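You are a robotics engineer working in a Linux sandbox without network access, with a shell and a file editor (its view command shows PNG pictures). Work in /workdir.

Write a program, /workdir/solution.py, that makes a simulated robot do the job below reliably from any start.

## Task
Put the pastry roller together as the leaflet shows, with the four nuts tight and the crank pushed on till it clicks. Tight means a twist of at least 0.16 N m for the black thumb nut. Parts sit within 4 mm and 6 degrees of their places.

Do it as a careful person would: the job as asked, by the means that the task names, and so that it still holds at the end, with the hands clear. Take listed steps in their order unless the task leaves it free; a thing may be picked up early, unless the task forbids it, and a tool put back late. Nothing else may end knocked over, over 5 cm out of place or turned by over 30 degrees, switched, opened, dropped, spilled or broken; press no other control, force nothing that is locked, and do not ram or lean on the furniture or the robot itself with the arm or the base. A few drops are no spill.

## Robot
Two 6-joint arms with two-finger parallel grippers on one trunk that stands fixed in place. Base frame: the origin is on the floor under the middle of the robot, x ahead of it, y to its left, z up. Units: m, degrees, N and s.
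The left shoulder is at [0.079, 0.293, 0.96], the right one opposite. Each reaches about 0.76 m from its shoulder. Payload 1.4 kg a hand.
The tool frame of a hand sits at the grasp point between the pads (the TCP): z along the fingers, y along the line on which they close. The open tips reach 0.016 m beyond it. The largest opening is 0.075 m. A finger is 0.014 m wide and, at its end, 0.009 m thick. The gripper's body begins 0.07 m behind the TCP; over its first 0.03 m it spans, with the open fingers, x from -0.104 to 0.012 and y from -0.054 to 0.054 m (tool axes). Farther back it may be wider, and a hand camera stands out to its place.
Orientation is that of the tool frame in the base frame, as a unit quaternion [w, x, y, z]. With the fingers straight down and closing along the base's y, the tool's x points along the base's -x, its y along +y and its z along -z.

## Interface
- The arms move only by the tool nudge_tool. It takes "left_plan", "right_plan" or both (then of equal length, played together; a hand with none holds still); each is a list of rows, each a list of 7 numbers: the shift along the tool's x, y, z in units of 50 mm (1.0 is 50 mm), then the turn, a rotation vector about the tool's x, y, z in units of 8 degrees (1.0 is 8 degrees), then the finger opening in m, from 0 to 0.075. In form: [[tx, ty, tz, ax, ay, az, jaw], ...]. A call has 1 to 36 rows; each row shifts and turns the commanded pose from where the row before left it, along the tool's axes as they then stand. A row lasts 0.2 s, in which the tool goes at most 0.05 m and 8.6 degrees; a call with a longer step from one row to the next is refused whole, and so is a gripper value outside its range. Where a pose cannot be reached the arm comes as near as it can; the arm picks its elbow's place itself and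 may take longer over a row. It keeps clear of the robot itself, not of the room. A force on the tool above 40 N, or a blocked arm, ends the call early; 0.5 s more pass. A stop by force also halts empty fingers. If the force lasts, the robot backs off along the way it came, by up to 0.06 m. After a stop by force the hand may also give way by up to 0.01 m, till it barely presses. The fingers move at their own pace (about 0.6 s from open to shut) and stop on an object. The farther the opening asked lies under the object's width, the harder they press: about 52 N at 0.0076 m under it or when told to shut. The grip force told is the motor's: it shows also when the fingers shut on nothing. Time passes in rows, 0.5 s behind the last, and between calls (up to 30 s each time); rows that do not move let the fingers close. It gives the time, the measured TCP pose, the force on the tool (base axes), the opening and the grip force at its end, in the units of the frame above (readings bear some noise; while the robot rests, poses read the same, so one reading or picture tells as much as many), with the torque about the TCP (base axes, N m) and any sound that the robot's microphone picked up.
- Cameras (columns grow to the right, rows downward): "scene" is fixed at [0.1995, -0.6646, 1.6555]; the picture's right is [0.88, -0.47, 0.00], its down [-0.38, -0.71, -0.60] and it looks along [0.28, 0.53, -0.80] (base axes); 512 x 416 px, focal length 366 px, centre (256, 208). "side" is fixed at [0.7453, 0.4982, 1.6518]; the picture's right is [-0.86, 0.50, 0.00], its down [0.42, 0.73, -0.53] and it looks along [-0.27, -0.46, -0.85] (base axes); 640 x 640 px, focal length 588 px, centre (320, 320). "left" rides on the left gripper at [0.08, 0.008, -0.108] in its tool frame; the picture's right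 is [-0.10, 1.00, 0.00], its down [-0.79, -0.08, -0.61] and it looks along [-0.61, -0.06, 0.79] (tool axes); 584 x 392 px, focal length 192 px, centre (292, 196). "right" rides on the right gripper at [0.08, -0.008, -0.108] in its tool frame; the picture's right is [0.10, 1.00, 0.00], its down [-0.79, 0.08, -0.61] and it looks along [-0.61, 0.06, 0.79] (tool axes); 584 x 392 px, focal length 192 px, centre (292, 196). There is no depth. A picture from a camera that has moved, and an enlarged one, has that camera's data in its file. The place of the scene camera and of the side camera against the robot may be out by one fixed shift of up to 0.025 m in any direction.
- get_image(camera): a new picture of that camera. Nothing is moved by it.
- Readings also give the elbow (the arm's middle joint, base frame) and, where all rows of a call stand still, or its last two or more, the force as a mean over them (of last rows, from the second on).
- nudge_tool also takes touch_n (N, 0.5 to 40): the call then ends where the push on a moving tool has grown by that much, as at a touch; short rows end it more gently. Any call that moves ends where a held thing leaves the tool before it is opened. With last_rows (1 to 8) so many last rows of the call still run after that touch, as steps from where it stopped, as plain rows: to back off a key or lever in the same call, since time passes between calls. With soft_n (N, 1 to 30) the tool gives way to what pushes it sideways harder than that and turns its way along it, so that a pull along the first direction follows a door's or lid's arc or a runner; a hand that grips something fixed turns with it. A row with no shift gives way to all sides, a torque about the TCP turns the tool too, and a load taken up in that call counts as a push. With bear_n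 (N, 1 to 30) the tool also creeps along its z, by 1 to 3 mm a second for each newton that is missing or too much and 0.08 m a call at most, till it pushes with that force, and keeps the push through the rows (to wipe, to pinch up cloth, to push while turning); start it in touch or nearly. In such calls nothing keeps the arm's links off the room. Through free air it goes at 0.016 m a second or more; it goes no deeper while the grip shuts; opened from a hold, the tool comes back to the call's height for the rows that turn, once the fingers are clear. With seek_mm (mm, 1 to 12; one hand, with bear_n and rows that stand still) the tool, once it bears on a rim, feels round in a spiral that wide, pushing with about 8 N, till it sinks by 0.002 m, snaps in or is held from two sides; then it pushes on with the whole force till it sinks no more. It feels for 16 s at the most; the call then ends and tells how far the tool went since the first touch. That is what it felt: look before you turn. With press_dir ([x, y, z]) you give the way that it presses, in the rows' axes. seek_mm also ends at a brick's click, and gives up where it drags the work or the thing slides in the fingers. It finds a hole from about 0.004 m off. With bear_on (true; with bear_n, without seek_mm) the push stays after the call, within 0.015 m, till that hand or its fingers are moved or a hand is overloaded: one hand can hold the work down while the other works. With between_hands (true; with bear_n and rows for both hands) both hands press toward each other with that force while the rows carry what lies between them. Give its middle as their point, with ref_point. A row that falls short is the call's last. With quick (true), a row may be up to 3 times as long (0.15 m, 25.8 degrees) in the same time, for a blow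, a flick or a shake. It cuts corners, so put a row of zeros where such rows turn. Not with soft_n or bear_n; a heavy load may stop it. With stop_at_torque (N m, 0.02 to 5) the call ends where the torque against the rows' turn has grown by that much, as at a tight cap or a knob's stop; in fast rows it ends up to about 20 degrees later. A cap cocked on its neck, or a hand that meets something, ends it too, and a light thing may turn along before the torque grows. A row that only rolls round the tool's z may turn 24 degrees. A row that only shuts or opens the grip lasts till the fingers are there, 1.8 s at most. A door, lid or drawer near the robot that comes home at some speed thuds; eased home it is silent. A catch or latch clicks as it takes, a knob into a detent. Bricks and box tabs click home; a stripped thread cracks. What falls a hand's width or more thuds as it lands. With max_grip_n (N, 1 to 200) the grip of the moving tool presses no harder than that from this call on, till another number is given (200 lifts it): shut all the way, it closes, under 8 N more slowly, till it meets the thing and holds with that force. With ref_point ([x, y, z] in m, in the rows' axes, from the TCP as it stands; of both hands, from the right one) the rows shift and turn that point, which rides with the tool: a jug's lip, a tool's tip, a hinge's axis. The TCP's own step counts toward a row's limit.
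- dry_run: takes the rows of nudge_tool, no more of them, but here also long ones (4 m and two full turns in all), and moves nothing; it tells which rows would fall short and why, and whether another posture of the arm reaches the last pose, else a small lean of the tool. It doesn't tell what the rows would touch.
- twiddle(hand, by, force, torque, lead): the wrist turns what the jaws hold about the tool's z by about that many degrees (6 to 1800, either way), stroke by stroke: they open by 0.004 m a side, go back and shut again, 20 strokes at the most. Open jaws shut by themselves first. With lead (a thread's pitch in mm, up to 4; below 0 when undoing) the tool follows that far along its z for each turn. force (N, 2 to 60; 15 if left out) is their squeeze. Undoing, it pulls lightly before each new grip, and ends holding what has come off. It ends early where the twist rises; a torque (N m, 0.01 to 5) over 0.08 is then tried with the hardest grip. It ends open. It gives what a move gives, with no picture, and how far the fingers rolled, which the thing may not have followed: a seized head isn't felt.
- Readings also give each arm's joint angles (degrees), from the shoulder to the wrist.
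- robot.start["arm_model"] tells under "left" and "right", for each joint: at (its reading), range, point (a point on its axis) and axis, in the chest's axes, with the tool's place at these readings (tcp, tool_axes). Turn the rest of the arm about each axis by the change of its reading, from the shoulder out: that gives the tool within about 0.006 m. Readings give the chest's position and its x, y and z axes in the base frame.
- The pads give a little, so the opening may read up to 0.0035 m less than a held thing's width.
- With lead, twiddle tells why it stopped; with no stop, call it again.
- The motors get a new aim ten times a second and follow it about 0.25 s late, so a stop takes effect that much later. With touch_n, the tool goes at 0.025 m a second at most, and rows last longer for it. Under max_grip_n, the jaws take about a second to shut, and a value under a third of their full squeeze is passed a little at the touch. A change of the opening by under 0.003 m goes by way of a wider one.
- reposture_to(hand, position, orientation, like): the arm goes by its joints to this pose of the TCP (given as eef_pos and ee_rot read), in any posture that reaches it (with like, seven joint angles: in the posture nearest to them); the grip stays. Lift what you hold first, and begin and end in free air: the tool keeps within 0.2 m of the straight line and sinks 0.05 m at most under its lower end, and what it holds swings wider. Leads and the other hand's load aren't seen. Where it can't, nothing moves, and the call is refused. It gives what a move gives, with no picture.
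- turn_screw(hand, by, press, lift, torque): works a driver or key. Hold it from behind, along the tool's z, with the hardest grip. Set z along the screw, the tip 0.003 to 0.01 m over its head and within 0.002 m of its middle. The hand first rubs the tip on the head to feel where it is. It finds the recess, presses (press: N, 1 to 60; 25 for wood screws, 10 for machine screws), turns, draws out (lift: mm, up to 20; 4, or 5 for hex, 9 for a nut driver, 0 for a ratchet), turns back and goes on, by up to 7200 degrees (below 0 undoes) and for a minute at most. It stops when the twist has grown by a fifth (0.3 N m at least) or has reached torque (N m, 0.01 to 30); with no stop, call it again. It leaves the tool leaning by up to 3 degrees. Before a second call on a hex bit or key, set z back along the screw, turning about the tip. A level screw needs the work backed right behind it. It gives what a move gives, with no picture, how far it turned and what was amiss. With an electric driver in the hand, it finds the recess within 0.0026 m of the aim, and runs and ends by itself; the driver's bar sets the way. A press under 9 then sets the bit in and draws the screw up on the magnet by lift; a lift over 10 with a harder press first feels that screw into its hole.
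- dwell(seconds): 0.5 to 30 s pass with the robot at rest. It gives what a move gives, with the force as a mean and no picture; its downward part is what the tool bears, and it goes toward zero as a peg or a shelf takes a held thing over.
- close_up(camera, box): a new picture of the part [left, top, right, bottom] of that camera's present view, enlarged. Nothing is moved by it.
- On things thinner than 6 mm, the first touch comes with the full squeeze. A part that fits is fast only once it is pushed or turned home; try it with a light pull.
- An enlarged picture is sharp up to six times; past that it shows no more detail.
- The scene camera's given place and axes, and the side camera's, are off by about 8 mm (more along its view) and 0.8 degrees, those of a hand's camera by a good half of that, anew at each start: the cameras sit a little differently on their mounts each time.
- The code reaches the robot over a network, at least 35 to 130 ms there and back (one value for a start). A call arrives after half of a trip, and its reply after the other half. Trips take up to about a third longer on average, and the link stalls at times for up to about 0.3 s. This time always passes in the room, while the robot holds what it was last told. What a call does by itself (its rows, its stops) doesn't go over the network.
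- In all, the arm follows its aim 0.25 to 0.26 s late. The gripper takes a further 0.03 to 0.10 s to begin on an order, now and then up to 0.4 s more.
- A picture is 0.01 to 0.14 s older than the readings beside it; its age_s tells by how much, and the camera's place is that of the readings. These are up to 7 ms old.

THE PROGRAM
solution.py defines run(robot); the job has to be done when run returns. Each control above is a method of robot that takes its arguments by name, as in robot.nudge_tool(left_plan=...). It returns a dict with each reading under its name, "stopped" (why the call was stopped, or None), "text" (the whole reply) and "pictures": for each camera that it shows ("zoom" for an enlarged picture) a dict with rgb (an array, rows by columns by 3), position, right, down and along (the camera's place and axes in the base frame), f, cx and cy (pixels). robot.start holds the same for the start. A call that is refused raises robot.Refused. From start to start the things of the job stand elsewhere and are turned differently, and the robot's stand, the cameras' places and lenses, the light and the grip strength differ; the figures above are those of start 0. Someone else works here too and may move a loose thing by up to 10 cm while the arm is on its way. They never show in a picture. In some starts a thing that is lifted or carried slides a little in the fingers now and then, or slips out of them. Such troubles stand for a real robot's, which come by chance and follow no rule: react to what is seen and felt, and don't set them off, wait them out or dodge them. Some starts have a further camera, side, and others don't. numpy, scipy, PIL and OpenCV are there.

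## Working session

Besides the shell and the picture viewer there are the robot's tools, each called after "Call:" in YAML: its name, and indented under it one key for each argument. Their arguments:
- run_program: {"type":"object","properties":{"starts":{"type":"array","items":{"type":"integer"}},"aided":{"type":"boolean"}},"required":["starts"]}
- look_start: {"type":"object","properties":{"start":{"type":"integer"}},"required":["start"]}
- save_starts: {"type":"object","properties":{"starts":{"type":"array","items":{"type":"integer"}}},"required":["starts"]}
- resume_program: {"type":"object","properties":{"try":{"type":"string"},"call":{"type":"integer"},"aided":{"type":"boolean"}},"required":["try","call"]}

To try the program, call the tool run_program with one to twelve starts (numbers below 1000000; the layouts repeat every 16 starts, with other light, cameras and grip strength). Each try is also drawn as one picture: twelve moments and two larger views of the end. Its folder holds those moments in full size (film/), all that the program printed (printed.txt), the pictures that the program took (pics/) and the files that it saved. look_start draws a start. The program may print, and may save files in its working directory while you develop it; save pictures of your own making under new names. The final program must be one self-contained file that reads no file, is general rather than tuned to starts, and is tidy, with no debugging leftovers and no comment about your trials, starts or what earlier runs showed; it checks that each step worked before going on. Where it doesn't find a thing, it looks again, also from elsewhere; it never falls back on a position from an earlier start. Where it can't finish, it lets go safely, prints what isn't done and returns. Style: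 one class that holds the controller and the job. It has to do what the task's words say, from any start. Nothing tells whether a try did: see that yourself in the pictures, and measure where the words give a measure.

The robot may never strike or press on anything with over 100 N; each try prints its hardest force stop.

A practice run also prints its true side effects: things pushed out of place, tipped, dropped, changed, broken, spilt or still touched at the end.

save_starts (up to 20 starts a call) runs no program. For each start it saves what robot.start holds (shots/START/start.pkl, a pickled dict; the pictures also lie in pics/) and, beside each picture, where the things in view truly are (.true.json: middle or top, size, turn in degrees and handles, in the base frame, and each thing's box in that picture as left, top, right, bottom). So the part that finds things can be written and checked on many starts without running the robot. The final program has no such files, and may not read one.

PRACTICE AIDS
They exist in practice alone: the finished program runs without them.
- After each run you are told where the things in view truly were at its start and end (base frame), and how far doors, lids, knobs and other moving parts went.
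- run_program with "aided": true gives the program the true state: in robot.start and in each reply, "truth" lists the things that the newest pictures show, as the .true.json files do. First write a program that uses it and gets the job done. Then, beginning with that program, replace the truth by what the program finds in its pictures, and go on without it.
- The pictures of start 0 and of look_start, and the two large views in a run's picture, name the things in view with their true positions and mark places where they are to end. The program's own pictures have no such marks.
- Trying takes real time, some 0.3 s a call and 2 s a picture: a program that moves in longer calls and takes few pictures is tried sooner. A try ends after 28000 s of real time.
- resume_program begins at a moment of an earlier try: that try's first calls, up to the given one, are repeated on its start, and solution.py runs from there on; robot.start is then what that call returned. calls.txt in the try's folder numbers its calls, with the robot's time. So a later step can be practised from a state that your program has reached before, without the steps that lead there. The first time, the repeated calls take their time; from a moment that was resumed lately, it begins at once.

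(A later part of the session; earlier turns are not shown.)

```bash
cd /workdir && cat src/b_shape.py && cat src/c_vis.py
```

```text
# -------------------------------------------------------------------------------------- shapes
# A shape has edges (point, tangent, the normals of two faces, radius of a rod's outline),
# convex solids, and spots of paint (point, normal, colour).

GREEN, GOLD, WHITE, RED, BLACK, STEEL = range(6)


def piece(edges=(), solids=(), paint=()):
    return Record(edges=list(edges), solids=list(solids), paint=list(paint))


def join(*pieces):
    return piece(*(sum((getattr(p, key) for p in pieces), []) for key in vars(piece())))


def lines(points, face=EZ, other=None, radius=0.0, step=2.5):
    points, edges = np.array(points, float), []
        count = max(1, round(norm(b - a) / step))
        edges += [np.r_[a + (b - a) * (k + 0.5) / count, unit(b - a), face,
                        face if other is None else other, radius] for k in range(count)]
    return piece(edges)


def rectangle(x0, x1, y0, y1, z, step=2.5):
    return lines([(x0, y0, z), (x1, y0, z), (x1, y1, z), (x0, y1, z), (x0, y0, z)], step=step)


def spokes(axis, count):
    angle = np.arange(count)[:, None] * 2 * np.pi / count
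    return np.roll(np.abs(axis), 1) * np.cos(angle) + np.roll(np.abs(axis), 2) * np.sin(angle)


def ring(centre, face, radius, rim=False):
    return piece([np.r_[centre + radius * d, np.cross(face, d), face, d if rim else face, 0]
                  for d in spokes(face, max(12, round(2.2 * radius)))])


def spots(points, normal, colour):
    return piece(paint=[np.r_[p, normal, colour] for p in points])


def box(low, high, colour=None, step=2.5):
    """A box; its edges are left out if the step is None."""
    ends = np.array([low, high], float)
    pieces = [piece(solids=[np.stack(grid(*ends.T), 1)])]
    for axis in range(3):
        u, v = (axis + 1) % 3, (axis + 2) % 3
        for i, j in zip(*grid((0, 1), (0, 1))) if step else ():
            edge = ends.copy()
            edge[:, u], edge[:, v] = ends[i, u], ends[j, v]
            pieces.append(lines(edge, AXES[u] * (2 * i - 1), AXES[v] * (2 * j - 1), step=step))
        for i in (0, 1) if colour is not None else ():
            where = [[i] if k == axis else (0.15, 0.38, 0.62, 0.85) if extent > 50 else (0.2, 0.8)
                     for k, extent in enumerate(ends[1] - ends[0])]
            pieces.append(spots(ends[0] + np.stack(grid(*where), 1) * (ends[1] - ends[0]),
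                                AXES[axis] * (2 * i - 1), colour))
    return join(*pieces)


def rod(a, b, radius, colour=None, ends=(True, True), step=2.5):
    a, b = np.array(a, float), np.array(b, float)
    axis = unit(b - a)
    around = spokes(axis, 10)
    pieces = [piece(solids=[np.r_[a + radius * around, b + radius * around]])]
    pieces += [lines([a, b], np.zeros(3), radius=r, step=step) for r in (radius, -radius) if step]
    for end, face, drawn in zip((a, b), (-axis, axis), ends):
        if drawn:
            pieces.append(ring(end, face, radius, rim=True))
        if drawn and colour is not None:
            pieces.append(spots(end + 0.7 * radius * around, face, colour))
    if colour is not None:
        pieces += [spots([a + (b - a) * k + radius * d for k in (0.3, 0.7)], d, colour)
                   for d in around]
    return join(*pieces)


def shape(*pieces, **facts):
    whole = join(*pieces)
    edges, paint = np.reshape(whole.edges, (-1, 13)), np.reshape(whole.paint, (-1, 7))
    edges[:, [0, 1, 2, 12]] *= MM
    paint[:, :3] *= MM
    solids = [np.array(corners, float) * MM for corners in whole.solids]
    planes = [np.resize(np.unique(ConvexHull(corners).equations.round(6), axis=0), (12, 4))
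              for corners in solids]
    return Record(edges=edges, paint=paint, solids=solids, planes=np.reshape(planes, (-1, 12, 4)),
                  corners=np.concatenate(solids or [edges[:, :3]]), **facts)


def skin(solids, step):
    """Points all over the surface of some solids."""
    points = []
    for corners in solids:
        for a, b, c in corners[ConvexHull(corners).simplices]:
            count = int(np.ceil(max(norm(a - b), norm(b - c), norm(c - a)) / step))
            u, v = grid(*[np.linspace(0, 1, count + 1)] * 2)
            points.append((a + np.outer(u, b - a) + np.outer(v, c - a))[u + v < 1.001])
    points = np.concatenate(points)
    first = np.unique(np.round(points / step), axis=0, return_index=True)[1]
    return np.concatenate([points[first], *solids])


STUDS = [(x, y) for x in (70, -70) for y in (28, -28)]
PLATE_TOP, STUD_TOP = 15, 145
FRAMES = {"pan": (45.2, 110.8), "feed table": (-109.2, -46.3)}


def base_shape():
    pieces = [box((-94.6, -114.8, 2), (94.6, 114.8, PLATE_TOP), step=5),
              spots(zip(*grid((-85, -30, 30, 65), (-102, -20, 20, 102), [PLATE_TOP])), EZ, GREEN)]
    for x, y in STUDS:
        pieces += [rod((x, y, PLATE_TOP), (x, y, STUD_TOP - 1), 3.95, ends=(False, False), step=7),
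                   ring(np.array([x, y, STUD_TOP]), EZ, 3)]
    for y0, y1 in FRAMES.values():
        pieces += [rectangle(-58.6, 58.6, y0, y1, 19.8, step=7),
                   rectangle(-56.1, 56.1, y0 + 2.5, y1 - 2.5, 19.8, step=7)]
    arrow = [(-3.5, -105.3), (3.5, -105.3), (3.5, -78.1), (9.4, -78.1), (0, -54.2), (-9.4, -78.1),
             (-3.5, -78.1), (-3.5, -105.3)]
    pieces += [lines([(78.2 + x, y, 16) for x, y in arrow]),
               spots([(78.2, y, 16) for y in range(-98, -62, 5)], EZ, GOLD)]
    return shape(*pieces, anchor=(0, 0, PLATE_TOP, GREEN), period=360, grain=8)


def block_shape(height, colour, grooves):
    pieces = [box((-11, -40, 0), (11, 40, height), colour)]
    for z, face in ((0, -EZ), (height, EZ)):
        pieces += [ring(np.array([0, y, z]), face, 5) for y in (28, -28)]
        if z in grooves:
            pieces[0].edges = [e for e in pieces[0].edges if abs(e[1]) > 6.6 or e[2] != z]
            pieces += [lines([(-11, y, z), (11, y, z)], face) for y in (6.6, -6.6)]
            pieces += [lines([(11 * side, 6.6 * np.cos(a), z - 6.6 * np.sin(a) * face[2])
                              for a in np.linspace(0, np.pi, 7)], EX * side, face)
                       for side in (1, -1)]
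    return shape(*pieces, anchor=(0, 14, height / 2, colour), period=180, grain=4)


def roller_shape(end):
    return shape(rod((-56, 0, 0), (56, 0, 0), 19.4, STEEL),
                 rod((56, 0, 0), (end, 0, 0), 6, ends=(False, True), step=1.2),
                 rod((-84, 0, 0), (-56, 0, 0), 6, ends=(False, False)),
                 rod((-95, 0, 0), (-84, 0, 0), 21.3, WHITE),
                 anchor=(-89.5, 0, 0, WHITE), period=360, grain=5)


def nut_shape():
    return shape(rod((0, 0, 4), (0, 0, 18), 13.8, BLACK),
                 rod((0, 0, 0), (0, 0, 4), 9.2, ends=(True, False)),
                 ring(18 * EZ, EZ, 4.5), ring(0 * EZ, -EZ, 4.5),
                 anchor=(0, 0, 11, BLACK), period=0, grain=3)


def crank_shape():
    return shape(rod((0, 0, 0), (22, 0, 0), 13, STEEL), ring(0 * EX, -EX, 6.3),
                 box((15, 12, -7), (21, 62, 7)),
                 rod((30, 54, 0), (60, 54, 0), 10.3, BLACK, ends=(False, False)),
                 rod((60, 54, 0), (66, 54, 0), 7, ends=(False, True), step=None),
                 anchor=(45, 54, 0, BLACK), period=360, grain=4)


def pan_shape():
    walls = [((-54, -27, 0), (54, -25, 26)), ((-54, 25, 0), (54, 27, 26)),
             ((-54, -27, 0), (-52, 27, 26)), ((52, -27, 0), (54, 27, 26))]
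    outside = box((-54, -27, 0), (54, 27, 26), GOLD, step=3)
    return shape(piece(outside.edges, paint=outside.paint), rectangle(-52, 52, -25, 25, 26, step=3),
                 *[box(low, high, step=None) for low, high in walls],
                 anchor=(0, 0, 13, GOLD), period=180, grain=5)


def feed_table_shape():
    return shape(box((-54, -27, 0), (-51.5, 27, 94), step=4),
                 box((51.5, -27, 0), (54, 27, 94), step=4),
                 box((-51.5, -27, 77.5), (51.5, 27, 80), STEEL, step=4),
                 anchor=(0, 0, 80, STEEL), period=180, grain=6)


SHAPES = {"base": base_shape(),
          "riser": block_shape(40, GREEN, ()),
          "lower bearing": block_shape(20, GOLD, (20,)),
          "middle bearing": block_shape(40, WHITE, (0, 40)),
          "cap": block_shape(20, RED, (0,)),
          "long roller": roller_shape(100), "short roller": roller_shape(82),
          "nut": nut_shape(), "pan": pan_shape(), "feed table": feed_table_shape(),
          "crank": crank_shape()}

# The outline of a finger as the hand's camera sees it; y counts from the pad.
FINGER_OUTLINE = [(7, 21.6, -44.4), (7, 17.7, -35), (7, 13.3, -24.5), (7, 8.3, -12.5),
                  (7, 7.2, -8.9), (7, 5.6, 0.2), (7, 4.2, 8.3), (7, 2.6, 16.8), (7, 0.1, 16),
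                  (-3.9, 0.3, 17.6), (-7.5, 0.2, 13.1), (-11.5, 0.2, 8.6), (-17.1, 0.2, 2.7),
                  (-23.8, 0.6, -5.2), (-30.7, 1.2, -12.2), (-38.7, 1.7, -21.4), (-43.9, 2.1, -26.9)]
# Its sections: z, the x of its back, its thickness.
FINGER_SECTIONS = [(16, -7, 9), (-14, -37, 9.5), (-60, -104, 27)]
FINGER = shape(*[piece(solids=[[(x, y, z) for z, back, thick in FINGER_SECTIONS[k:k + 2]
                                for x in (7, back) for y in (0, thick)]]) for k in (0, 1)])
PALM = shape(box((-104, -54, -100), (12, 54, -60), step=None),
             rod((-44, 0, -260), (-44, 0, -100), 42, ends=(False, False), step=None),
             box((64, -26, -140), (104, 26, -94), step=None),
             box((0, -15, -150), (64, 15, -112), step=None))
FINGER_SKIN, PALM_SKIN = skin(FINGER.solids, 7 * MM), skin(PALM.solids, 11 * MM)


def finger_poses(gap):
    return [np.diag([1, side, 1, 1]) @ shift(y=gap / 2) for side in (1, -1)]


def hand_skin(gap):
    return np.concatenate([PALM_SKIN, *(act(pose, FINGER_SKIN) for pose in finger_poses(gap))])


def fingers_shape(gap):
    return shape(*[lines((np.array(FINGER_OUTLINE) + [0, gap / MM / 2, 0]) * [1, side, 1],
                         np.array([0.6, 0, -0.8]), step=1.5) for side in (1, -1)])


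# -------------------------------------------------------------------------------------- vision
# A picture has rgb, f, centre, the camera's pose, and the planes of the solids that block its view.

def planes_at(body, pose):
    return body.planes @ inv(pose)


def hidden(planes, eye, points):
    """Which points lie behind or deep inside one of the solids."""
    if not len(planes) or not len(points):
        return np.zeros(len(points), bool)
    rate = (planes[..., :3].reshape(-1, 3) @ (points - eye).T).reshape(len(planes), 12, -1)
    rate[np.abs(rate) < 1e-12] = 1e-12
    t = -(planes[..., :3] @ eye + planes[..., 3] + 0.4 * MM)[..., None] / rate
    enter, leave = np.where(rate < 0, t, 0).max(1), np.where(rate > 0, t, 1).min(1)
    return (enter < leave).any(0)


def project(picture, points):
    local = (points - origin(picture.pose)) @ picture.pose[:3, :3]
    return local[..., :2] / np.maximum(local[..., 2:], 0.01) * picture.f + picture.centre


def inside(picture, pixels, border=3):
    return ((pixels > border) & (pixels < np.array(picture.rgb.shape[1::-1]) - 1 - border)).all(-1)


def outline(body, pose, picture):
    """The points and tangents of the edges that face the camera, in the body's own frame."""
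    eye, edges = origin(inv(pose) @ picture.pose), body.edges
    sight, tangent, radius = eye - edges[:, :3], edges[:, 3:6], edges[:, 12:]
    across = np.cross(tangent, sight)
    sine = np.clip(np.abs(radius) / (norm(across, axis=1, keepdims=True) + 1e-9), 0, 0.99)
    across, sight = unit(across), unit(sight)
    points = (edges[:, :3] + across * radius * np.sqrt(1 - sine ** 2)
              + np.cross(across, tangent) * np.abs(radius) * sine)
    facing = np.maximum((sight * edges[:, 6:9]).sum(1), (sight * edges[:, 9:12]).sum(1)) > 0.08
    seen = (facing | (radius[:, 0] != 0)) & (np.abs((sight * tangent).sum(1)) < 0.97)
    seen[seen] = ~hidden(body.planes, eye, points[seen])
    return points[seen], tangent[seen]


def in_view(picture, points, blocks=None):
    seen = inside(picture, project(picture, points))
    blocks = picture.blocks if blocks is None else np.concatenate([picture.blocks, blocks])
    seen[seen] = ~hidden(blocks, origin(picture.pose), points[seen])
    return seen


def painted(body, pose, picture):
    """The spots of paint that face the camera."""
    sight = unit(origin(inv(pose) @ picture.pose) - body.paint[:, :3])
    paint = body.paint[(sight * body.paint[:, 3:6]).sum(1) > 0.2]
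    return paint[:, :3], paint[:, 6].astype(int)


def sample(image, pixels):
    pixels = pixels.astype(np.float32)
    return cv2.remap(image, pixels[..., 0], pixels[..., 1], cv2.INTER_LINEAR,
                     borderMode=cv2.BORDER_REPLICATE)


def edges_near(picture, pixels, tangents, reach):
    """The offsets and strengths of the strongest picture edges across each model edge."""
    stride = max(1.0, reach / 12)
    steps = np.arange(-np.ceil(reach / stride) - 2, np.ceil(reach / stride) + 3) * stride
    across = pixels[:, None] + steps[:, None] * (tangents[:, ::-1] * [-1, 1])[:, None]
    colours = sum(sample(picture.smooth, across + k * tangents[:, None])
                  for k in (-1.5, 0, 1.5)) / 3
    slope = norm(colours[:, 2:] - colours[:, :-2], axis=2) / (norm(colours[:, 1:-1], axis=2) + 60)
    before, here, after = slope[:, :-2], slope[:, 1:-1], slope[:, 2:]
    peak = np.where((here > before) & (here >= after) & (here > 0.02), here, 0)
    bend = np.minimum(before - 2 * here + after, -1e-6)
    offsets = steps[2:-2] + stride * np.clip(0.5 * (before - after) / bend, -0.5, 0.5)
    best = np.argsort(-peak, 1)[:, :4]
    peak = np.take_along_axis(peak, best, 1)
    return np.take_along_axis(offsets, best, 1), peak ** 2 / (peak ** 2 + 0.07 ** 2)


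def fit(body, pose, pictures, covariance, widths, blocks=None, mean=None):
    """Moves a body till its edges lie on those of the pictures.

    The widths (mm) are the ever narrower bands in which edges are looked for.  Gives the pose, the
    share of the edges that were found, the share that was in view, and the pictures' information.
    """
    mean, stiffness = pose if mean is None else mean, inv(covariance)
    found = Record(pose=pose, score=0.0, share=0.0, information=np.zeros((6, 6)))
    for width in widths:
        bands, found.share = [], 0.0
        for picture in pictures:
            points, tangents = outline(body, pose, picture)
            seen = in_view(picture, act(pose, points), blocks)
            if seen.sum() < 8:
                continue
            found.share = max(found.share, seen.mean())
            points, tangents = points[seen], tangents[seen]
            pixels = project(picture, act(pose, points))
            along = unit(project(picture, act(pose, points + tangents * MM)) - pixels)
            depth = np.median(act(inv(picture.pose) @ pose, points)[:, 2])
            sigma = max(0.8, width * MM * picture.f / depth)
            offsets, strength = edges_near(picture, pixels, along, 2.5 * sigma + 1)
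            across = along[:, ::-1] * [-1, 1]
            bands.append((picture, points, across, (pixels * across).sum(1)[:, None] + offsets,
                          strength, sigma))
        if not bands:
            return found
        for _ in range(4):
            information, pull, support = np.zeros((6, 6)), np.zeros(6), []
            for picture, points, across, goals, strength, sigma in bands:
                to_camera = inv(picture.pose) @ pose
                local = act(to_camera, points)
                miss = goals - (project(picture, act(pose, points)) * across).sum(1)[:, None]
                votes = strength * np.exp(-0.5 * (miss / sigma) ** 2)
                total = votes.sum(1)
                weight = total / (total + 0.1) / sigma ** 2 / 3
                slope = np.c_[across, -(across * local[:, :2]).sum(1) / local[:, 2]]
                slope = picture.f / local[:, 2:] * slope @ to_camera[:3, :3]
                slope = np.c_[slope, np.radians(np.cross(points, slope))]
                information += slope.T @ (slope * weight[:, None])
                pull += slope.T @ (weight * (votes * miss).sum(1) / (total + 1e-12))
                support.append(votes.max(1))
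            pull += stiffness @ untwist(inv(pose) @ mean)
            pose = pose @ twist(np.linalg.solve(information + stiffness, pull))
        found.pose, found.score, found.information = pose, np.concatenate(support).mean(), information
    return found


def ramp(value, none, full):
    return np.clip((value - none) / (full - none), 0, 1)


def colour_maps(picture):
    """How much each pixel looks like each of the parts' colours."""
    if picture.colours is None:
        rgb = picture.smooth / picture.white + 4
        r, g, b = np.moveaxis(rgb, -1, 0)
        bright = rgb.max(-1) / np.percentile(rgb.max(-1), 70)
        pale = rgb.min(-1) / rgb.max(-1)
        picture.colours = np.stack([
            ramp(g / r, 1.08, 1.3) * ramp(g / b, 0.9, 1.05),
            ramp(g / r - b / g, 0.1, 0.25) * ramp(g / r, 0.5, 0.6) * ramp(g / r, 1.25, 1.1),
            ramp(pale, 0.65, 0.78) * ramp(bright, 0.6, 0.95),
            ramp(r / g, 1.7, 2.1),
            ramp(bright, 0.6, 0.42) * ramp(pale, 0.55, 0.7),
            ramp(pale, 0.5, 0.7)]).astype(np.float32)
    return picture.colours


def colour_match(body, pose, picture, blocks=None):
    points, colours = painted(body, pose, picture)
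    seen = in_view(picture, act(pose, points), blocks)
    if not seen.any():
        return 0.0
    u, v = project(picture, act(pose, points[seen])).round().astype(int).T
    return float(colour_maps(picture)[colours[seen], v, u].mean())


def edge_maps(picture, reach):
    """For eight directions: how strong an edge of that direction lies near each pixel."""
    level = norm(picture.smooth, axis=2) + 60
    dx, dy = (cv2.Sobel(picture.smooth, cv2.CV_32F, *order, ksize=1) for order in ((1, 0), (0, 1)))
    xx, xy, yy = (cv2.GaussianBlur((a * b).sum(2) / level ** 2, (0, 0), 0.8)
                  for a, b in ((dx, dx), (dx, dy), (dy, dy)))
    power, direction = np.hypot(xx - yy, 2 * xy), np.arctan2(2 * xy, xx - yy)
    strength = power / (power + 0.08 ** 2)
    disc = cv2.getStructuringElement(cv2.MORPH_ELLIPSE, (2 * max(1, round(reach / 2)) + 1,) * 2)
    maps = [strength * ramp(-np.cos(direction - k * np.pi / 4), 0.3, 0.9) for k in range(8)]
    return np.stack([cv2.GaussianBlur(cv2.dilate(m.astype(np.float32), disc), (0, 0), reach / 3)
                     for m in maps])


def open_view(picture):
    """Which pixels the hand leaves free."""
    height, width = picture.rgb.shape[:2]
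    v, u = grid(np.arange(2, height, 4), np.arange(2, width, 4))
    rays = np.c_[(np.c_[u, v] - picture.centre) / picture.f, np.ones(len(u))]
    free = ~hidden(picture.blocks, origin(picture.pose), act(picture.pose, rays))
    free = free.reshape(len(range(2, height, 4)), -1).astype(np.uint8)
    return cv2.resize(cv2.erode(free, None), (width, height), interpolation=cv2.INTER_NEAREST) > 0


def sweep(body, rest, picture, area, count):
    """The best few poses of a body that rests as given, anywhere in the area (x0, x1, y0, y1)."""
    grain, colours = body.grain * MM, colour_maps(picture)
    anchor = act(rest, np.array([body.anchor[:3]]) * MM)[0]
    places = np.stack(grid(np.arange(*area[:2], grain), np.arange(*area[2:], grain), anchor[2:]), 1)
    pixels = project(picture, places)
    seen = inside(picture, pixels)
    u, v = pixels[seen].astype(int).T
    places = places[seen][cv2.blur(colours[body.anchor[3]], (5, 5))[v, u] > 0.35]
    places = places[in_view(picture, places)]
    if not len(places):
        return []
    depth = np.median(norm(places - origin(picture.pose), axis=1))
    free = open_view(picture)
    edges = np.where(free, edge_maps(picture, max(2.0, grain * picture.f / depth)), 0.3)
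    colours = np.where(free, colours, 0.3)
    size = norm(act(rest, body.corners)[:, :2] - anchor[:2], axis=1).max()
    period = body.period if abs(rest[2, 2]) > 0.9 else 360
    yaws = np.linspace(0, period, 1 + int(np.radians(period) * size / grain / 1.5), endpoint=False)
    poses = turn(Z, yaws) @ shift(*-anchor) @ rest
    scores = np.zeros((len(places), len(yaws)))
    cells = np.unique(np.floor(places[:, :2] / 0.12), axis=0, return_inverse=True)[1].ravel()
    height, width = picture.rgb.shape[:2]

    def gather(maps, layers, points, where):
        u, v = np.moveaxis(project(picture, where[:, None] + points) + 0.5, -1, 0).astype(int)
        within = (u >= 0) & (u < width) & (v >= 0) & (v < height)
        return (maps[layers, v.clip(0, height - 1), u.clip(0, width - 1)] * within).mean(1)

    for cell in range(cells.max() + 1):
        where = places[cells == cell]
        middle = where.mean(0)
        for k, pose in enumerate(poses):
            points, tangents = outline(body, shift(*middle) @ pose, picture)
            few = slice(None, None, len(points) // 70 + 1)
            points, ahead = act(pose, points[few]), act(pose, points[few] + tangents[few] * MM)
            du, dv = (project(picture, middle + ahead) - project(picture, middle + points)).T
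            bins = np.round(np.arctan2(dv, du) * 8 / np.pi).astype(int) % 8
            dabs, hues = painted(body, shift(*middle) @ pose, picture)
            scores[cells == cell, k] = (gather(edges, bins, points, where)
                                        * (0.3 + gather(colours, hues, act(pose, dabs), where)))
    best = []
    while len(best) < count and scores.max() > 0.25:
        i, k = np.unravel_index(scores.argmax(), scores.shape)
        best.append(shift(*places[i]) @ poses[k])
        near = norm(places - places[i], axis=1) < max(0.02, 0.45 * size)
        alike = np.abs((yaws - yaws[k] + period / 2) % max(period, 1) - period / 2) < 35
        scores[np.ix_(near, alike)] = 0
    return best
```

```bash
cd /workdir && cat src/d_ctl.py
```

```text
# ------------------------------------------------------------------------------- the workplace

TABLE = 0.74                                 # first guess; the base's own height corrects it
BENCH = (0.15, 0.78, -0.68, 0.70)            # where parts are looked for: x0, x1, y0, y1
CELL, MAP_CORNER, MAP_SIZE = 2 * MM, np.array([-0.2, -0.9]), (580, 900)
MARGINS = np.array([1.5, 5, 12, 24]) * MM    # the grades of clearance
TRUNK = shape(box((-200, -420, 0), (135, 420, 900), step=None),
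              *[rod((60, y, 0), (60, y, 1000), 60, step=None) for y in (300, -300)])
KIT = {"riser": 2, "lower bearing": 2, "middle bearing": 2, "cap": 2, "nut": 4, "pan": 1,
       "feed table": 1, "long roller": 1, "short roller": 1, "crank": 1}
NO_BLOCKS = np.zeros((0, 12, 4))


class Assembler:
    """The controller of both arms and the job that they do."""

    def __init__(self, robot):
        self.robot = robot
        count = len(ARM_ERRORS)
        self.state = np.r_[np.zeros(2 * count), 0.42, 0, TABLE, 0]
        self.doubt = np.diag(np.r_[ARM_ERRORS, ARM_ERRORS, 0.3, 0.3, 0.03, 90] ** 2)
        self.arms = [Record(name=name, slots=slice(k * count, (k + 1) * count), way=np.zeros(6),
                            jaw=0.075, load=None, grip=None, mount=None, white=np.ones(3))
                     for k, name in enumerate(SIDE)]
        self.base = Record(kind="base", body=SHAPES["base"], pose=None, placed=True)
        self.things = []
        self.surveyed = False
        self.read(robot.start)
        for arm in self.arms:
            arm.aim = arm.q

    # -------------------------------------------------------------------------------- the arms

    def read(self, reply):
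        self.reply = reply
        for arm in self.arms:
            a, mirror = reply[arm.name + "_joint angles"], -SIDE[arm.name]
            arm.q = np.array([mirror * a[0], a[1], a[3], a[4], mirror * (a[5] - 90), mirror * a[6]])
            arm.gap = reply[arm.name + "_finger_gap"]

    def pose(self, arm, q=None):
        return true_pose(arm.name, arm.q if q is None else q, self.state[arm.slots])

    def joints(self, arm, pose):
        return true_joints(arm.name, pose, self.state[arm.slots])

    def send(self, arm, aims, jaws=None, **options):
        """Plays one row for each of the aims; tells whether all of them ran."""
        jaws = np.broadcast_to(arm.jaw if jaws is None else jaws, len(aims))
        for first in range(0, len(aims), 36):
            part = aims[first:first + 36]
            poses = forward(arm.name, np.r_[[arm.aim], part])[0]
            rows = untwist(inv(poses[:-1]) @ poses[1:]) / np.repeat([0.05, 8], 3)
            rows = np.c_[rows, jaws[first:first + 36]]
            self.read(self.robot.nudge_tool(**{arm.name + "_plan": rows.tolist()}, **options))
            arm.aim, arm.jaw = part[-1], rows[-1, 6]
            if self.reply["stopped"] or "out of reach" in self.reply["text"]:
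                arm.aim, arm.way = arm.q, np.zeros(6)
                return False
        return True

    def follow(self, arm, path, pace=0.035, free=True, rest=0, **options):
        """Moves along a path of joint angles at a pace (m a row), leading the joints' friction."""
        path = np.array(path)
        tools = forward(arm.name, path)[0]
        length, angle = apart(tools[:-1], tools[1:])
        pace = np.broadcast_to(pace, len(path))[1:]
        clock = np.r_[0, np.cumsum(np.maximum(length / pace, angle / np.minimum(6.3, 400 * pace)))]
        ticks = np.linspace(0, clock[-1], int(np.ceil(clock[-1] + 1e-6)) + 1)[1:]
        if len(ticks) > 3:
            ticks = np.r_[ticks[:-1], clock[-1] - 0.3, clock[-1]]
        rows = np.stack([np.interp(ticks, clock, joint) for joint in path.T], 1)
        offset = arm.aim - path[0] - JOINT_FRICTION * arm.way
        aims, turning = [], path[0]
        for q in rows:
            moves = (q - turning) * arm.way > 0
            moves |= np.abs(q - turning) > 0.07
            arm.way = np.where(moves, np.sign(q - turning), arm.way)
            turning = np.where(moves, q, turning)
            aims.append(turning + offset + JOINT_FRICTION * arm.way)
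        done = self.send(arm, np.array(aims + aims[-1:] * rest), **options)
        if done and free:
            arm.aim = arm.q + JOINT_FRICTION * arm.way
        return done

    def straight(self, arm, start, goal):
        distance, angle = apart(start, goal)
        count = 2 + int(max(distance / 0.005, angle / 2))
        return self.joints(arm, between(start, goal, np.linspace(0, 1, count)))

    def glide(self, arm, goal, pace=0.015, start=None, **options):
        """Moves the tool along a straight line."""
        path = self.straight(arm, self.pose(arm) if start is None else start, goal)
        return self.follow(arm, np.clip(path, JOINT_LOW - 2, JOINT_HIGH + 2), pace, **options)

    def settle(self, arm, goal, within=0.7 * MM, tries=4):
        """Corrects the tool's pose in free air till the readings agree with the goal."""
        for _ in range(tries):
            distance, angle = apart(self.pose(arm), goal)
            if distance + angle * MM < 1.4 * within or not self.glide(arm, goal):
                break

    def set_jaws(self, arm, opening, **options):
        rows = 2 + int(abs(opening - arm.gap) / 0.03)
        return self.send(arm, np.tile(arm.aim, (rows, 1)), opening, **options)

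    # ----------------------------------------------------------------------------- clear paths

    def relief(self, skip=(), extra=()):
        """Height maps of the workplace, one for each grade of clearance."""
        bodies = [(t.body, t.pose) for t in self.things
                  if not any(t is other for other in (*skip, *(arm.load for arm in self.arms)))]
        bodies += [(TRUNK, np.eye(4)), *extra]
        heights = np.full(MAP_SIZE, self.table() + (0.004 if self.surveyed else 0.16), np.float32)
        solids = [act(pose, corners) for body, pose in bodies for corners in body.solids]
        layer = np.zeros(MAP_SIZE, np.float32)
        for corners in sorted(solids, key=lambda c: c[:, 2].max()):
            cells = np.round((corners[:, 1::-1] - MAP_CORNER[::-1]) / CELL * 16).astype(np.int32)
            cv2.fillConvexPoly(layer, cv2.convexHull(cells), float(corners[:, 2].max()), shift=4)
        # Beyond the farthest part stand other things, the tall leaflet among them.
        far = max([0.62] + [t.farthest for t in self.things if not t.placed]) + 0.025
        beyond = np.maximum(0, MAP_CORNER[0] + CELL * np.arange(MAP_SIZE[0]) - far)[:, None]
        heights = np.maximum(np.maximum(heights, layer), self.table() + 2.5 * beyond)
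        discs = [cv2.getStructuringElement(cv2.MORPH_ELLIPSE, (2 * int(m / CELL) + 1,) * 2)
                 for m in MARGINS]
        return np.stack([cv2.dilate(heights.astype(np.float32), disc) + margin
                         for disc, margin in zip(discs, MARGINS)])

    def table(self):
        return self.state[-2]

    @staticmethod
    def grade(relief, points):
        """How many of the margins a cloud of points keeps; 0 is a collision."""
        cells = np.round((points[..., :2] - MAP_CORNER) / CELL).astype(int)
        i, j = cells[..., 0].clip(0, MAP_SIZE[0] - 1), cells[..., 1].clip(0, MAP_SIZE[1] - 1)
        return (points[..., 2] > relief[:, i, j]).all(-1).sum(0)

    def clearance(self, arm, relief, q, gap, load=None):
        """The grade of clearance of hand, forearm and load (points in the tool's frame)."""
        tool, (_, elbow, wrist) = self.pose(arm, q), forward(arm.name, q)
        forearm = wrist[..., None, :] + np.linspace(0, 0.8, 18)[:, None] * (elbow - wrist)[..., None, :]
        hand = act(tool, hand_skin(gap) if load is None else np.r_[hand_skin(gap), load])
        grade = np.minimum(self.grade(relief, hand), self.grade(relief[2:], forearm - 0.035 * EZ) * 2)
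        over_rims = hand[..., :len(PALM_SKIN), 2].min(-1) > self.table() + 0.014
        return grade * over_rims

    def load_skin(self, arm):
        return None if arm.load is None else act(arm.grip, skin(arm.load.body.solids, 8 * MM))

    def route(self, arm, goal, relief):
        """The lowest clear path to the goal's joint angles, and the clearance along it."""
        gap, load = max(arm.gap, arm.jaw), self.load_skin(arm)
        ends, best = to_polar(np.array([arm.q, goal])), (-np.inf, None, None)
        reach = UPPER_ARM + FOREARM - 0.004
        for rise, pull in zip(*grid((-1, 0, 0.03, 0.06, 0.1, 0.15, 0.21), (0, 0.06))):
            vias = ends - [0, pull, 0, 0, 0, 0]
            vias[:, 2] = np.maximum(vias[:, 2], min(0.38, ends[:, 2].max() + rise))
            vias[:, 1] = np.clip(vias[:, 1], 0.14, np.sqrt(reach ** 2 - vias[:, 2] ** 2))
            corners = [ends[0], *(vias if rise >= 0 or pull else []), ends[1]]
            path = [ends[:1]]
            for a, b in zip(corners, corners[1:]):
                count = 1 + int(norm((b - a) * [0.008, 1, 1, 0.004, 0.004, 0.002]) / 0.011)
                path.append(np.linspace(a, b, count + 1)[1:])
            limits = np.minimum(JOINT_LOW, arm.q), np.maximum(JOINT_HIGH, arm.q)
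            path = np.clip(from_polar(np.concatenate(path)), *limits)
            grades = self.clearance(arm, relief, path, gap, load)
            places = origin(self.pose(arm, path))
            wanted = np.minimum(*(grades[k] + norm(places - places[k], axis=1) // 0.035
                                  for k in (0, -1))).clip(0, len(MARGINS))
            merit = -np.sum(np.maximum(0, wanted - grades) * np.where(grades, 1, 100))
            if merit > best[0]:
                best = merit, path, grades
            if merit == 0:
                break
        return best[1:] if best[0] > -100 else (None, None)

    def travel(self, arm, goal, relief=None):
        """Takes the arm to the goal's joint angles, the other one being out of the way."""
        for other in self.arms:
            if other is not arm and np.abs(other.q - self.rest_joints(other)).max() > 12:
                self.drive(other, self.rest_joints(other), self.relief())
        return self.drive(arm, goal, self.relief() if relief is None else relief)

    def drive(self, arm, goal, relief):
        path, grades = self.route(arm, goal, relief)
        if path is None:
            return False
        return self.follow(arm, path, np.array([0.01, 0.01, 0.015, 0.025, 0.038])[grades], rest=1)

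    @staticmethod
    def rest_joints(arm):
        return np.array([50 * SIDE[arm.name], -10, 112, 74, 0, 0])

    # -------------------------------------------------------------------------------- pictures

    def photo(self, arm, box=None):
        """A picture of the arm's camera, enlarged to the box if one is given."""
        reply = (self.robot.get_image(camera=arm.name) if box is None else
                 self.robot.close_up(camera=arm.name, box=[float(b) for b in box]))
        data = next(iter(reply["pictures"].values()))
        rgb = np.asarray(data["rgb"])
        picture = Record(arm=arm, q=arm.q, gap=arm.gap, rgb=rgb, f=data["f"], white=arm.white,
                         centre=np.array([data["cx"], data["cy"]]) - 0.5, colours=None,
                         smooth=cv2.GaussianBlur(rgb.astype(np.float32), (0, 0), 0.7))
        if arm.mount is None:
            camera = shift(*data["position"])
            camera[:3, :3] = np.c_[data["right"], data["down"], data["along"]]
            arm.mount = twist(untwist(inv(forward(arm.name, arm.q)[0]) @ camera))
        return self.register(picture)

    def register(self, picture):
        """Places a picture by the present calibration."""
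        picture.tool = self.pose(picture.arm, picture.q)
        picture.pose = picture.tool @ picture.arm.mount
        picture.blocks = np.concatenate([planes_at(PALM, picture.tool)[:2]] + [
            planes_at(FINGER, picture.tool @ finger) for finger in finger_poses(picture.gap)])
        return picture

    def photo_of(self, arm, points, border=0.02):
        """A picture enlarged to just show the points with a border around them."""
        full = self.robot.start["pictures"][arm.name]
        size = np.array(np.shape(full["rgb"])[1::-1])
        camera = Record(pose=self.pose(arm) @ arm.mount, f=full["f"], centre=size / 2)
        padded = points[:, None] + border * np.r_[AXES, -AXES]
        pixels = project(camera, padded.reshape(-1, 3)).clip(0, size)
        half = size / 2 * np.clip((np.ptp(pixels, axis=0) / size).max(), 1 / 6, 1)
        middle = np.clip((pixels.min(0) + pixels.max(0)) / 2, half, size - half)
        return self.photo(arm, np.r_[middle - half, middle + half] if half[0] < 0.48 * size[0] else None)

    def viewpoints(self, arm, target, distance, relief):
        """Yields joint angles from which the camera looks down on the target, best first."""
        yaw, pitch, roll, farther = grid(np.arange(-120, 121, 15), np.arange(-40, 51, 7.5),
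                                         (-30, -20, -10, 0, 10, 20, 30), (1, 1.2))
        sight = np.array([-0.19, 0, 0.98])
        tools = (shift(*target) @ hanging(yaw, pitch, roll)
                 @ shift(*(-origin(arm.mount) - np.outer(farther * distance, sight)).T))
        q = self.joints(arm, tools)
        slant = np.degrees(np.arccos(-tools[:, 2, :3] @ sight))
        cost = (0.7 * np.abs(slant - 15) + 0.2 * np.abs(yaw) + 0.2 * np.abs(roll) + 40 * farther
                + 0.05 * np.abs(q - arm.q).max(1))
        usable = np.flatnonzero(slack(q) > 3)
        for k in usable[np.argsort(cost[usable])][:400]:
            if self.clearance(arm, relief, q[k], max(arm.gap, arm.jaw), self.load_skin(arm)) > 3:
                yield q[k], cost[k]

    def look_at(self, arm, target, distance, unlike=()):
        """Brings the camera over the target, in a posture unlike the given ones."""
        relief = self.relief()
        views = self.viewpoints(arm, target, distance, relief)
        if len(unlike):
            views = sorted(views, key=lambda view: view[1] - min(
                min(50, norm((view[0] - q) * [1, 1, 1, 1, 1, 0.5])) for q in unlike))
        return any(self.travel(arm, q, relief) for (q, _), _ in zip(views, range(4)))

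    # ----------------------------------------------------------------------------- calibration

    def calibrate_mount(self, arm):
        """Finds the camera's place on the hand from the fingers, and its colour cast."""
        picture = self.photo(arm, (146, 150, 438, 346))
        picture.blocks, fingers = NO_BLOCKS, fingers_shape(arm.gap)
        doubt = spread(np.array([4, 4, 8]), 0.3, inv(arm.mount))
        starts = arm.mount[:3, :3] @ np.array(grid((-6, 0, 6), (-6, 0, 6), (-6, 6))) * MM
        best = max((fit(fingers, start, [picture], doubt, (3, 1.5, 0.7, 0.3), mean=picture.tool)
                    for start in picture.tool @ shift(*starts)), key=lambda found: found.score)
        if best.score > 0.5:
            arm.mount = inv(best.pose) @ picture.pose
        backs = np.stack(grid([7 * MM], (arm.gap / 2 + 6 * MM) * np.array([1, -1]),
                              np.linspace(-35, -15, 20) * MM), 1)
        grey = np.median(sample(picture.smooth, project(picture, act(best.pose, backs))[None])[0], 0)
        arm.white = (grey / grey.mean()).astype(np.float32)
        return best.score > 0.5

    def base_pose(self, state):
        return shift(*np.moveaxis(state[..., -4:-1], -1, 0)) @ turn(Z, state[..., -1])

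    def sight_base(self, pictures, widths=(3, 1.5, 0.7, 0.4), starts=()):
        """Fits the base in pictures from one posture and updates the calibration with that.

        Gives the base's pose as the hand has to take it in this posture, or None.
        """
        arm, q = pictures[0].arm, pictures[0].q
        tool, base = self.register(pictures[0]).tool, self.base_pose(self.state)
        for picture in pictures[1:]:
            self.register(picture)
        nudges = np.r_[ARM_ERRORS, ARM_ERRORS, MM, MM, MM, 1] * 0.01
        states = self.state + np.diag(nudges)
        seen = inv(base) @ tool @ inv(true_pose(arm.name, q, states[:, arm.slots]))
        slopes = untwist(seen @ self.base_pose(states)).T / nudges
        wobble = slopes[:, arm.slots][:, -6:]
        self.doubt[-4:, -4:] += np.diag([0.2 * MM, 0.2 * MM, 0, 0.05]) ** 2
        doubt = slopes @ self.doubt @ slopes.T + wobble @ spread(0.8, 0.15) @ wobble.T
        blocks = self.blocks(self.base, pictures[0])
        found = max((fit(self.base.body, start, pictures, doubt, widths, blocks, base)
                     for start in (starts if len(starts) else [base])), key=lambda f: f.score)
        if found.score < 0.4 or found.share < 0.15:
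            return None
        gain = self.doubt @ slopes.T @ inv(doubt)
        left = inv(inv(doubt) + found.information) + spread(0.2, 0.03)
        self.state = self.state + gain @ untwist(inv(base) @ found.pose)
        self.doubt = self.doubt - gain @ (doubt - left) @ gain.T
        self.base.pose = self.base_pose(self.state)
        return self.pose(arm, q) @ inv(tool) @ found.pose

    def find_base(self, arm):
        """Searches for the base from several places; gives the picture that shows it."""
        body, rest = self.base.body, shift(z=self.table())
        known = [] if self.base.pose is None else [origin(self.base.pose)[:2]]
        for x, y in known + [(0.42, y * SIDE[arm.name]) for y in (0.12, -0.1, 0.35)]:
            self.look_at(arm, (x, y, self.table()), 0.42)
            for glimpse in sweep(body, rest, self.photo(arm), BENCH, 1):
                if norm(origin(glimpse)[:2] - (x, y)) > 0.04:
                    self.look_at(arm, origin(glimpse), 0.42)
                picture = self.photo_of(arm, act(glimpse, body.corners), 0.05)
                starts = sweep(body, rest, picture, around(glimpse, 0.1), 1)
                if starts and not known:
                    self.state[-4:-2], self.state[-1] = origin(starts[0])[:2], heading(starts[0])
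                if starts and self.sight_base([picture], (10, 7, 4, 2, 1), starts) is not None:
                    return picture
        raise LookupError("the base was not found")

    def calibrate(self):
        """Has each arm look at the base in several postures."""
        prior, pictures = self.doubt.copy(), []
        for arm in self.arms[::-1]:
            self.set_jaws(arm, 0.075)
            self.photo(arm)
            self.look_at(arm, (0.42, 0.12 * SIDE[arm.name], self.table()), 0.42)
            self.calibrate_mount(arm)
            own = [self.find_base(arm)]
            for _ in range(4):
                middle = origin(self.base.pose) + 0.04 * EZ
                self.look_at(arm, middle, 0.34, [picture.q for picture in own])
                own.append(self.photo_of(arm, act(self.base.pose, self.base.body.corners)))
                self.sight_base(own[-1:], (10, 6, 3, 1.5, 0.7))
            pictures += own
        self.doubt = prior
        for picture in pictures:
            self.sight_base([picture])
        self.things.append(self.base)

    # ----------------------------------------------------------------------- finding the parts

    def blocks(self, thing, picture):
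        """The solids of the other things that may hide this one."""
        loads = [(arm.load, self.pose(arm) @ arm.grip) for arm in self.arms if arm.load is not None]
        others = [(t, t.pose) for t in self.things if not any(t is load for load, _ in loads)]
        return np.concatenate([NO_BLOCKS] + [planes_at(t.body, pose) for t, pose in others + loads
                                             if t is not thing and norm(
                                                 origin(pose - thing.pose)) < 0.25])

    def survey(self):
        pictures = []
        for x, y in ((0.29, 0.2), (0.29, 0.47), (0.46, 0.47), (0.63, 0.47), (0.63, 0.2), (0.46, 0.2),
                     (0.29, -0.07), (0.29, -0.33), (0.46, -0.33), (0.63, -0.33), (0.63, -0.07), (0.46, -0.07)):
            arm = self.arms[int(y < 0)]
            if self.look_at(arm, (x, y + origin(self.base.pose)[1], self.table()), 0.4):
                pictures.append(self.photo(arm, (146, 0, 438, 196)))
        return pictures
```

```bash
cd /workdir && cat dev/wrap.py dev/off.py dev/r1.py dev/ed.py dev/t3.py dev/lay.py
```

```text
# ===== development wrapper =====
import pickle, time, traceback
np.set_printoptions(linewidth=200, suppress=True, precision=2)
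_LOG = open('log.txt', 'w', buffering=1)
def S6(x): return np.round(np.r_[x[:3]*1e3, x[3:]], 1)
def P6(T): return np.round(np.r_[T[:3,3]*1e3, np.degrees(np.arctan2(T[1,0],T[0,0])), np.degrees(np.arccos(np.clip(T[2,2],-1,1)))], 1)
class Spy:
    def __init__(s, r): s._r=r; s.start=r.start; s.Refused=r.Refused; s.n=0; s.truth=r.start.get('truth'); s.t=r.start.get('t',0); s.last=None
    def __getattr__(s, name):
        f=getattr(s._r,name)
        def call(**k):
            s.n+=1; r=f(**k); s.last=r; s.t=r.get('t',s.t)
            if r.get('truth') is not None and r.get('pictures'): s.truth=r['truth']
            if r.get('stopped'): log('   STOPPED', name, r['stopped'])
            for key in r:
                if 'out of reach' in key or 'sound' in key or 'heard' in key: log('   NOTE', key, r[key])
            return r
        return call
SPY=[None]
def log(*a): print('[%d %.0f]'%(SPY[0].n, SPY[0].t), *a, file=_LOG)
_fit=fit; LASTFIT=[]
def fit(body, pose, pictures, covariance, widths, blocks=None, mean=None):
    f=_fit(body,pose,pictures,covariance,widths,blocks,mean); LASTFIT.append((body,f,pictures,blocks,pose)); del LASTFIT[:-40]; return f
def overlay(picture, items, name):
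    im=np.ascontiguousarray(picture.rgb[:,:,::-1])
    for body,pose,blocks,col in items:
        pts=act(pose,outline(body,pose,picture)[0]); pts=pts[in_view(picture,pts,blocks)]
        for u in project(picture,pts): cv2.circle(im,(int(u[0]*16),int(u[1]*16)),8,col,-1,cv2.LINE_AA,4)
    cv2.imwrite(name,im,[cv2.IMWRITE_JPEG_QUALITY,88])
class Dev(Assembler):
    def __init__(s, robot):
        SPY[0]=Spy(robot); s.shots=[]; super().__init__(SPY[0])
    def photo(s, arm, box=None):
        p=super().photo(arm,box); p.n=SPY[0].n; p.truth=SPY[0].truth
        s.shots.append(dict(n=p.n,arm=arm.name,q=p.q,gap=p.gap,f=p.f,centre=p.centre,pose=p.pose,tool=p.tool,white=p.white,truth=p.truth,box=box)); return p
    def calibrate_mount(s, arm):
        m=arm.mount.copy(); ok=super().calibrate_mount(arm); log('mount',arm.name,ok,S6(untwist(m@inv(arm.mount))),'score %.2f'%max(f[1].score for f in LASTFIT[-18:]),arm.white); return ok
    def sight_base(s, pictures, *a, **k):
        b=s.base_pose(s.state); r=super().sight_base(pictures,*a,**k); body,f,_,blocks,_=LASTFIT[-1]
        log('base',pictures[0].arm.name,'pic',pictures[0].n,'score %.2f share %.2f'%(f.score,f.share),'innov',S6(untwist(inv(b)@f.pose)),'->',s.state[-4:]*[1e3,1e3,1e3,1],'' if r is not None else 'FAILED')
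        if r is None or f.score<.5: overlay(pictures[0],[(body,f.pose,blocks,(255,0,255))],'o%04d_base.jpg'%pictures[0].n)
        return r
    def drive(s, arm, goal, relief):
        ok=super().drive(arm,goal,relief)
        if not ok: log('drive failed',arm.name,arm.q,goal)
        return ok
    def dump(s, name='state.pkl', **more):
        pickle.dump(dict(state=s.state,doubt=s.doubt,arms=[dict(vars(a),load=None if a.load is None else [t is a.load for t in s.things].index(True)) for a in s.arms],things=[{k:v for k,v in vars(t).items() if k!='body'} for t in s.things],shots=s.shots,surveyed=s.surveyed,**more),open(name,'wb'))
    def restore(s, name):
        d=pickle.load(open(name,'rb')); s.state,s.doubt,s.surveyed=d['state'],d['doubt'],d['surveyed']
        s.things=[Record(**t,body=SHAPES[t['kind']]) for t in d['things']]; s.base=s.things[0]
        s.arms=[Record(**a) for a in d['arms']]
        for a in s.arms: a.load=None if a.load is None else s.things[a.load]
        return d
import sys,pickle,glob,time; sys.path[:0]=['dev','.']
from core import *
import core
from mont import mont
np.set_printoptions(linewidth=200,suppress=True,precision=2)
def S6(x): return np.round(np.r_[x[:3]*1e3, x[3:]], 1)
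def P6(T): return np.round(np.r_[T[:3,3]*1e3, np.degrees(np.arctan2(T[1,0],T[0,0])), np.degrees(np.arccos(np.clip(T[2,2],-1,1)))], 1)
class Fake:
    def __init__(s): s.start=pickle.load(open('shots/0/start.pkl','rb'))
def load(run,name='state.pkl'):
    d=pickle.load(open(f'runs/{run}/{name}','rb')); s=Assembler(Fake()); s.state,s.doubt,s.surveyed=d['state'],d['doubt'],d['surveyed']
    s.things=[Record(**t,body=SHAPES[t['kind']]) for t in d['things']]
    if s.things: s.base=s.things[0]
    s.arms=[Record(**a) for a in d['arms']]
    for a in s.arms: a.load=None if a.load is None else s.things[a.load]
    s.d=d; s.run=run; return s
def pic(s,n,asis=False):
    sh=[x for x in s.d['shots'] if x['n']==n][0]; fs=sorted([f for f in glob.glob(f'runs/{s.run}/pics/*.png') if '/000_' not in f],key=lambda f:int(f.split('/')[-1].split('_')[0])); rgb=cv2.imread(fs[[x['n'] for x in s.d['shots']].index(n)])[:,:,::-1].copy()
    arm=[a for a in s.arms if a.name==sh['arm']][0]
    p=Record(arm=arm,q=sh['q'],gap=sh['gap'],rgb=rgb,f=sh['f'],white=arm.white,centre=sh['centre'],colours=None,smooth=cv2.GaussianBlur(rgb.astype(np.float32),(0,0),.7),truth=sh['truth'],n=n)
    s.register(p)
    if asis: p.blocks=p.blocks@p.tool@inv(sh['tool']); p.pose,p.tool=sh['pose'],sh['tool']
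    return p
def overlay(picture,items,scale=1,im=None):
    if im is None: im=cv2.resize(picture.rgb[:,:,::-1],None,fx=scale,fy=scale,interpolation=cv2.INTER_CUBIC)
    for body,pose,col,*bl in items:
        pts=act(pose,outline(body,pose,picture)[0]); pts=pts[in_view(picture,pts,*bl)]
        for u in (project(picture,pts)+.5)*scale-.5: cv2.circle(im,(int(u[0]*16),int(u[1]*16)),8,col,-1,cv2.LINE_AA,4)
    return im
def run(robot):
    t0=time.process_time(); a=Dev(robot)
    try:
        a.calibrate(); ps=a.survey()
        for arm in a.arms: log(arm.name, a.state[arm.slots]/ARM_ERRORS)
        a.dump(survey=[p.n for p in ps])
    except Exception: print(traceback.format_exc()[-900:]); a.dump()
    print('cpu',time.process_time()-t0)
def sub(f,a,b,n=1):
    f='/workdir/'+f; s=open(f).read(); assert s.count(a)>=1,(f,a); assert n==0 or s.count(a)==1,('many',f,a); open(f,'w').write(s.replace(a,b))
def span(f,a,b,new):
    f='/workdir/'+f; s=open(f).read(); i=s.index(a); j=s.index(b,i+1) if b else len(s); open(f,'w').write(s[:i]+new+s[j:])
from off import *
ims=[]
for run in sys.argv[1:]:
    s=load(run); ims+=[pic(s,n).rgb[:,:,::-1] for n in s.d['survey']]
mont(ims,'v/a.png',4,.8)
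import json,glob,numpy as np
for s in range(16):
    th={}
    for f in glob.glob(f'shots/{s}/pics/*.true.json'):
        d=json.load(open(f))
        L=d if isinstance(d,list) else d.get('things',d)
        for t in L: th[(t['name'],tuple(np.round(t.get('centre',t.get('top')),3)))]=t
    out=[]
    for (n,c),t in sorted(th.items()):
        out.append('%s(%.0f,%.0f,%.0f|%s)'%({'pastry roller base':'BASE','black thumb nut':'n','riser block':'R','lower bearing':'L','middle bearing':'M','bearing cap':'C','long drive roller':'LR','short top roller':'SR','feed table':'FT','flour pan':'P'}.get(n,n),c[0]*1e3,c[1]*1e3,c[2]*1e3,t.get('yaw')))
    print(s,'side' if glob.glob(f'shots/{s}/pics/*side.png') else '',' '.join(out))
```

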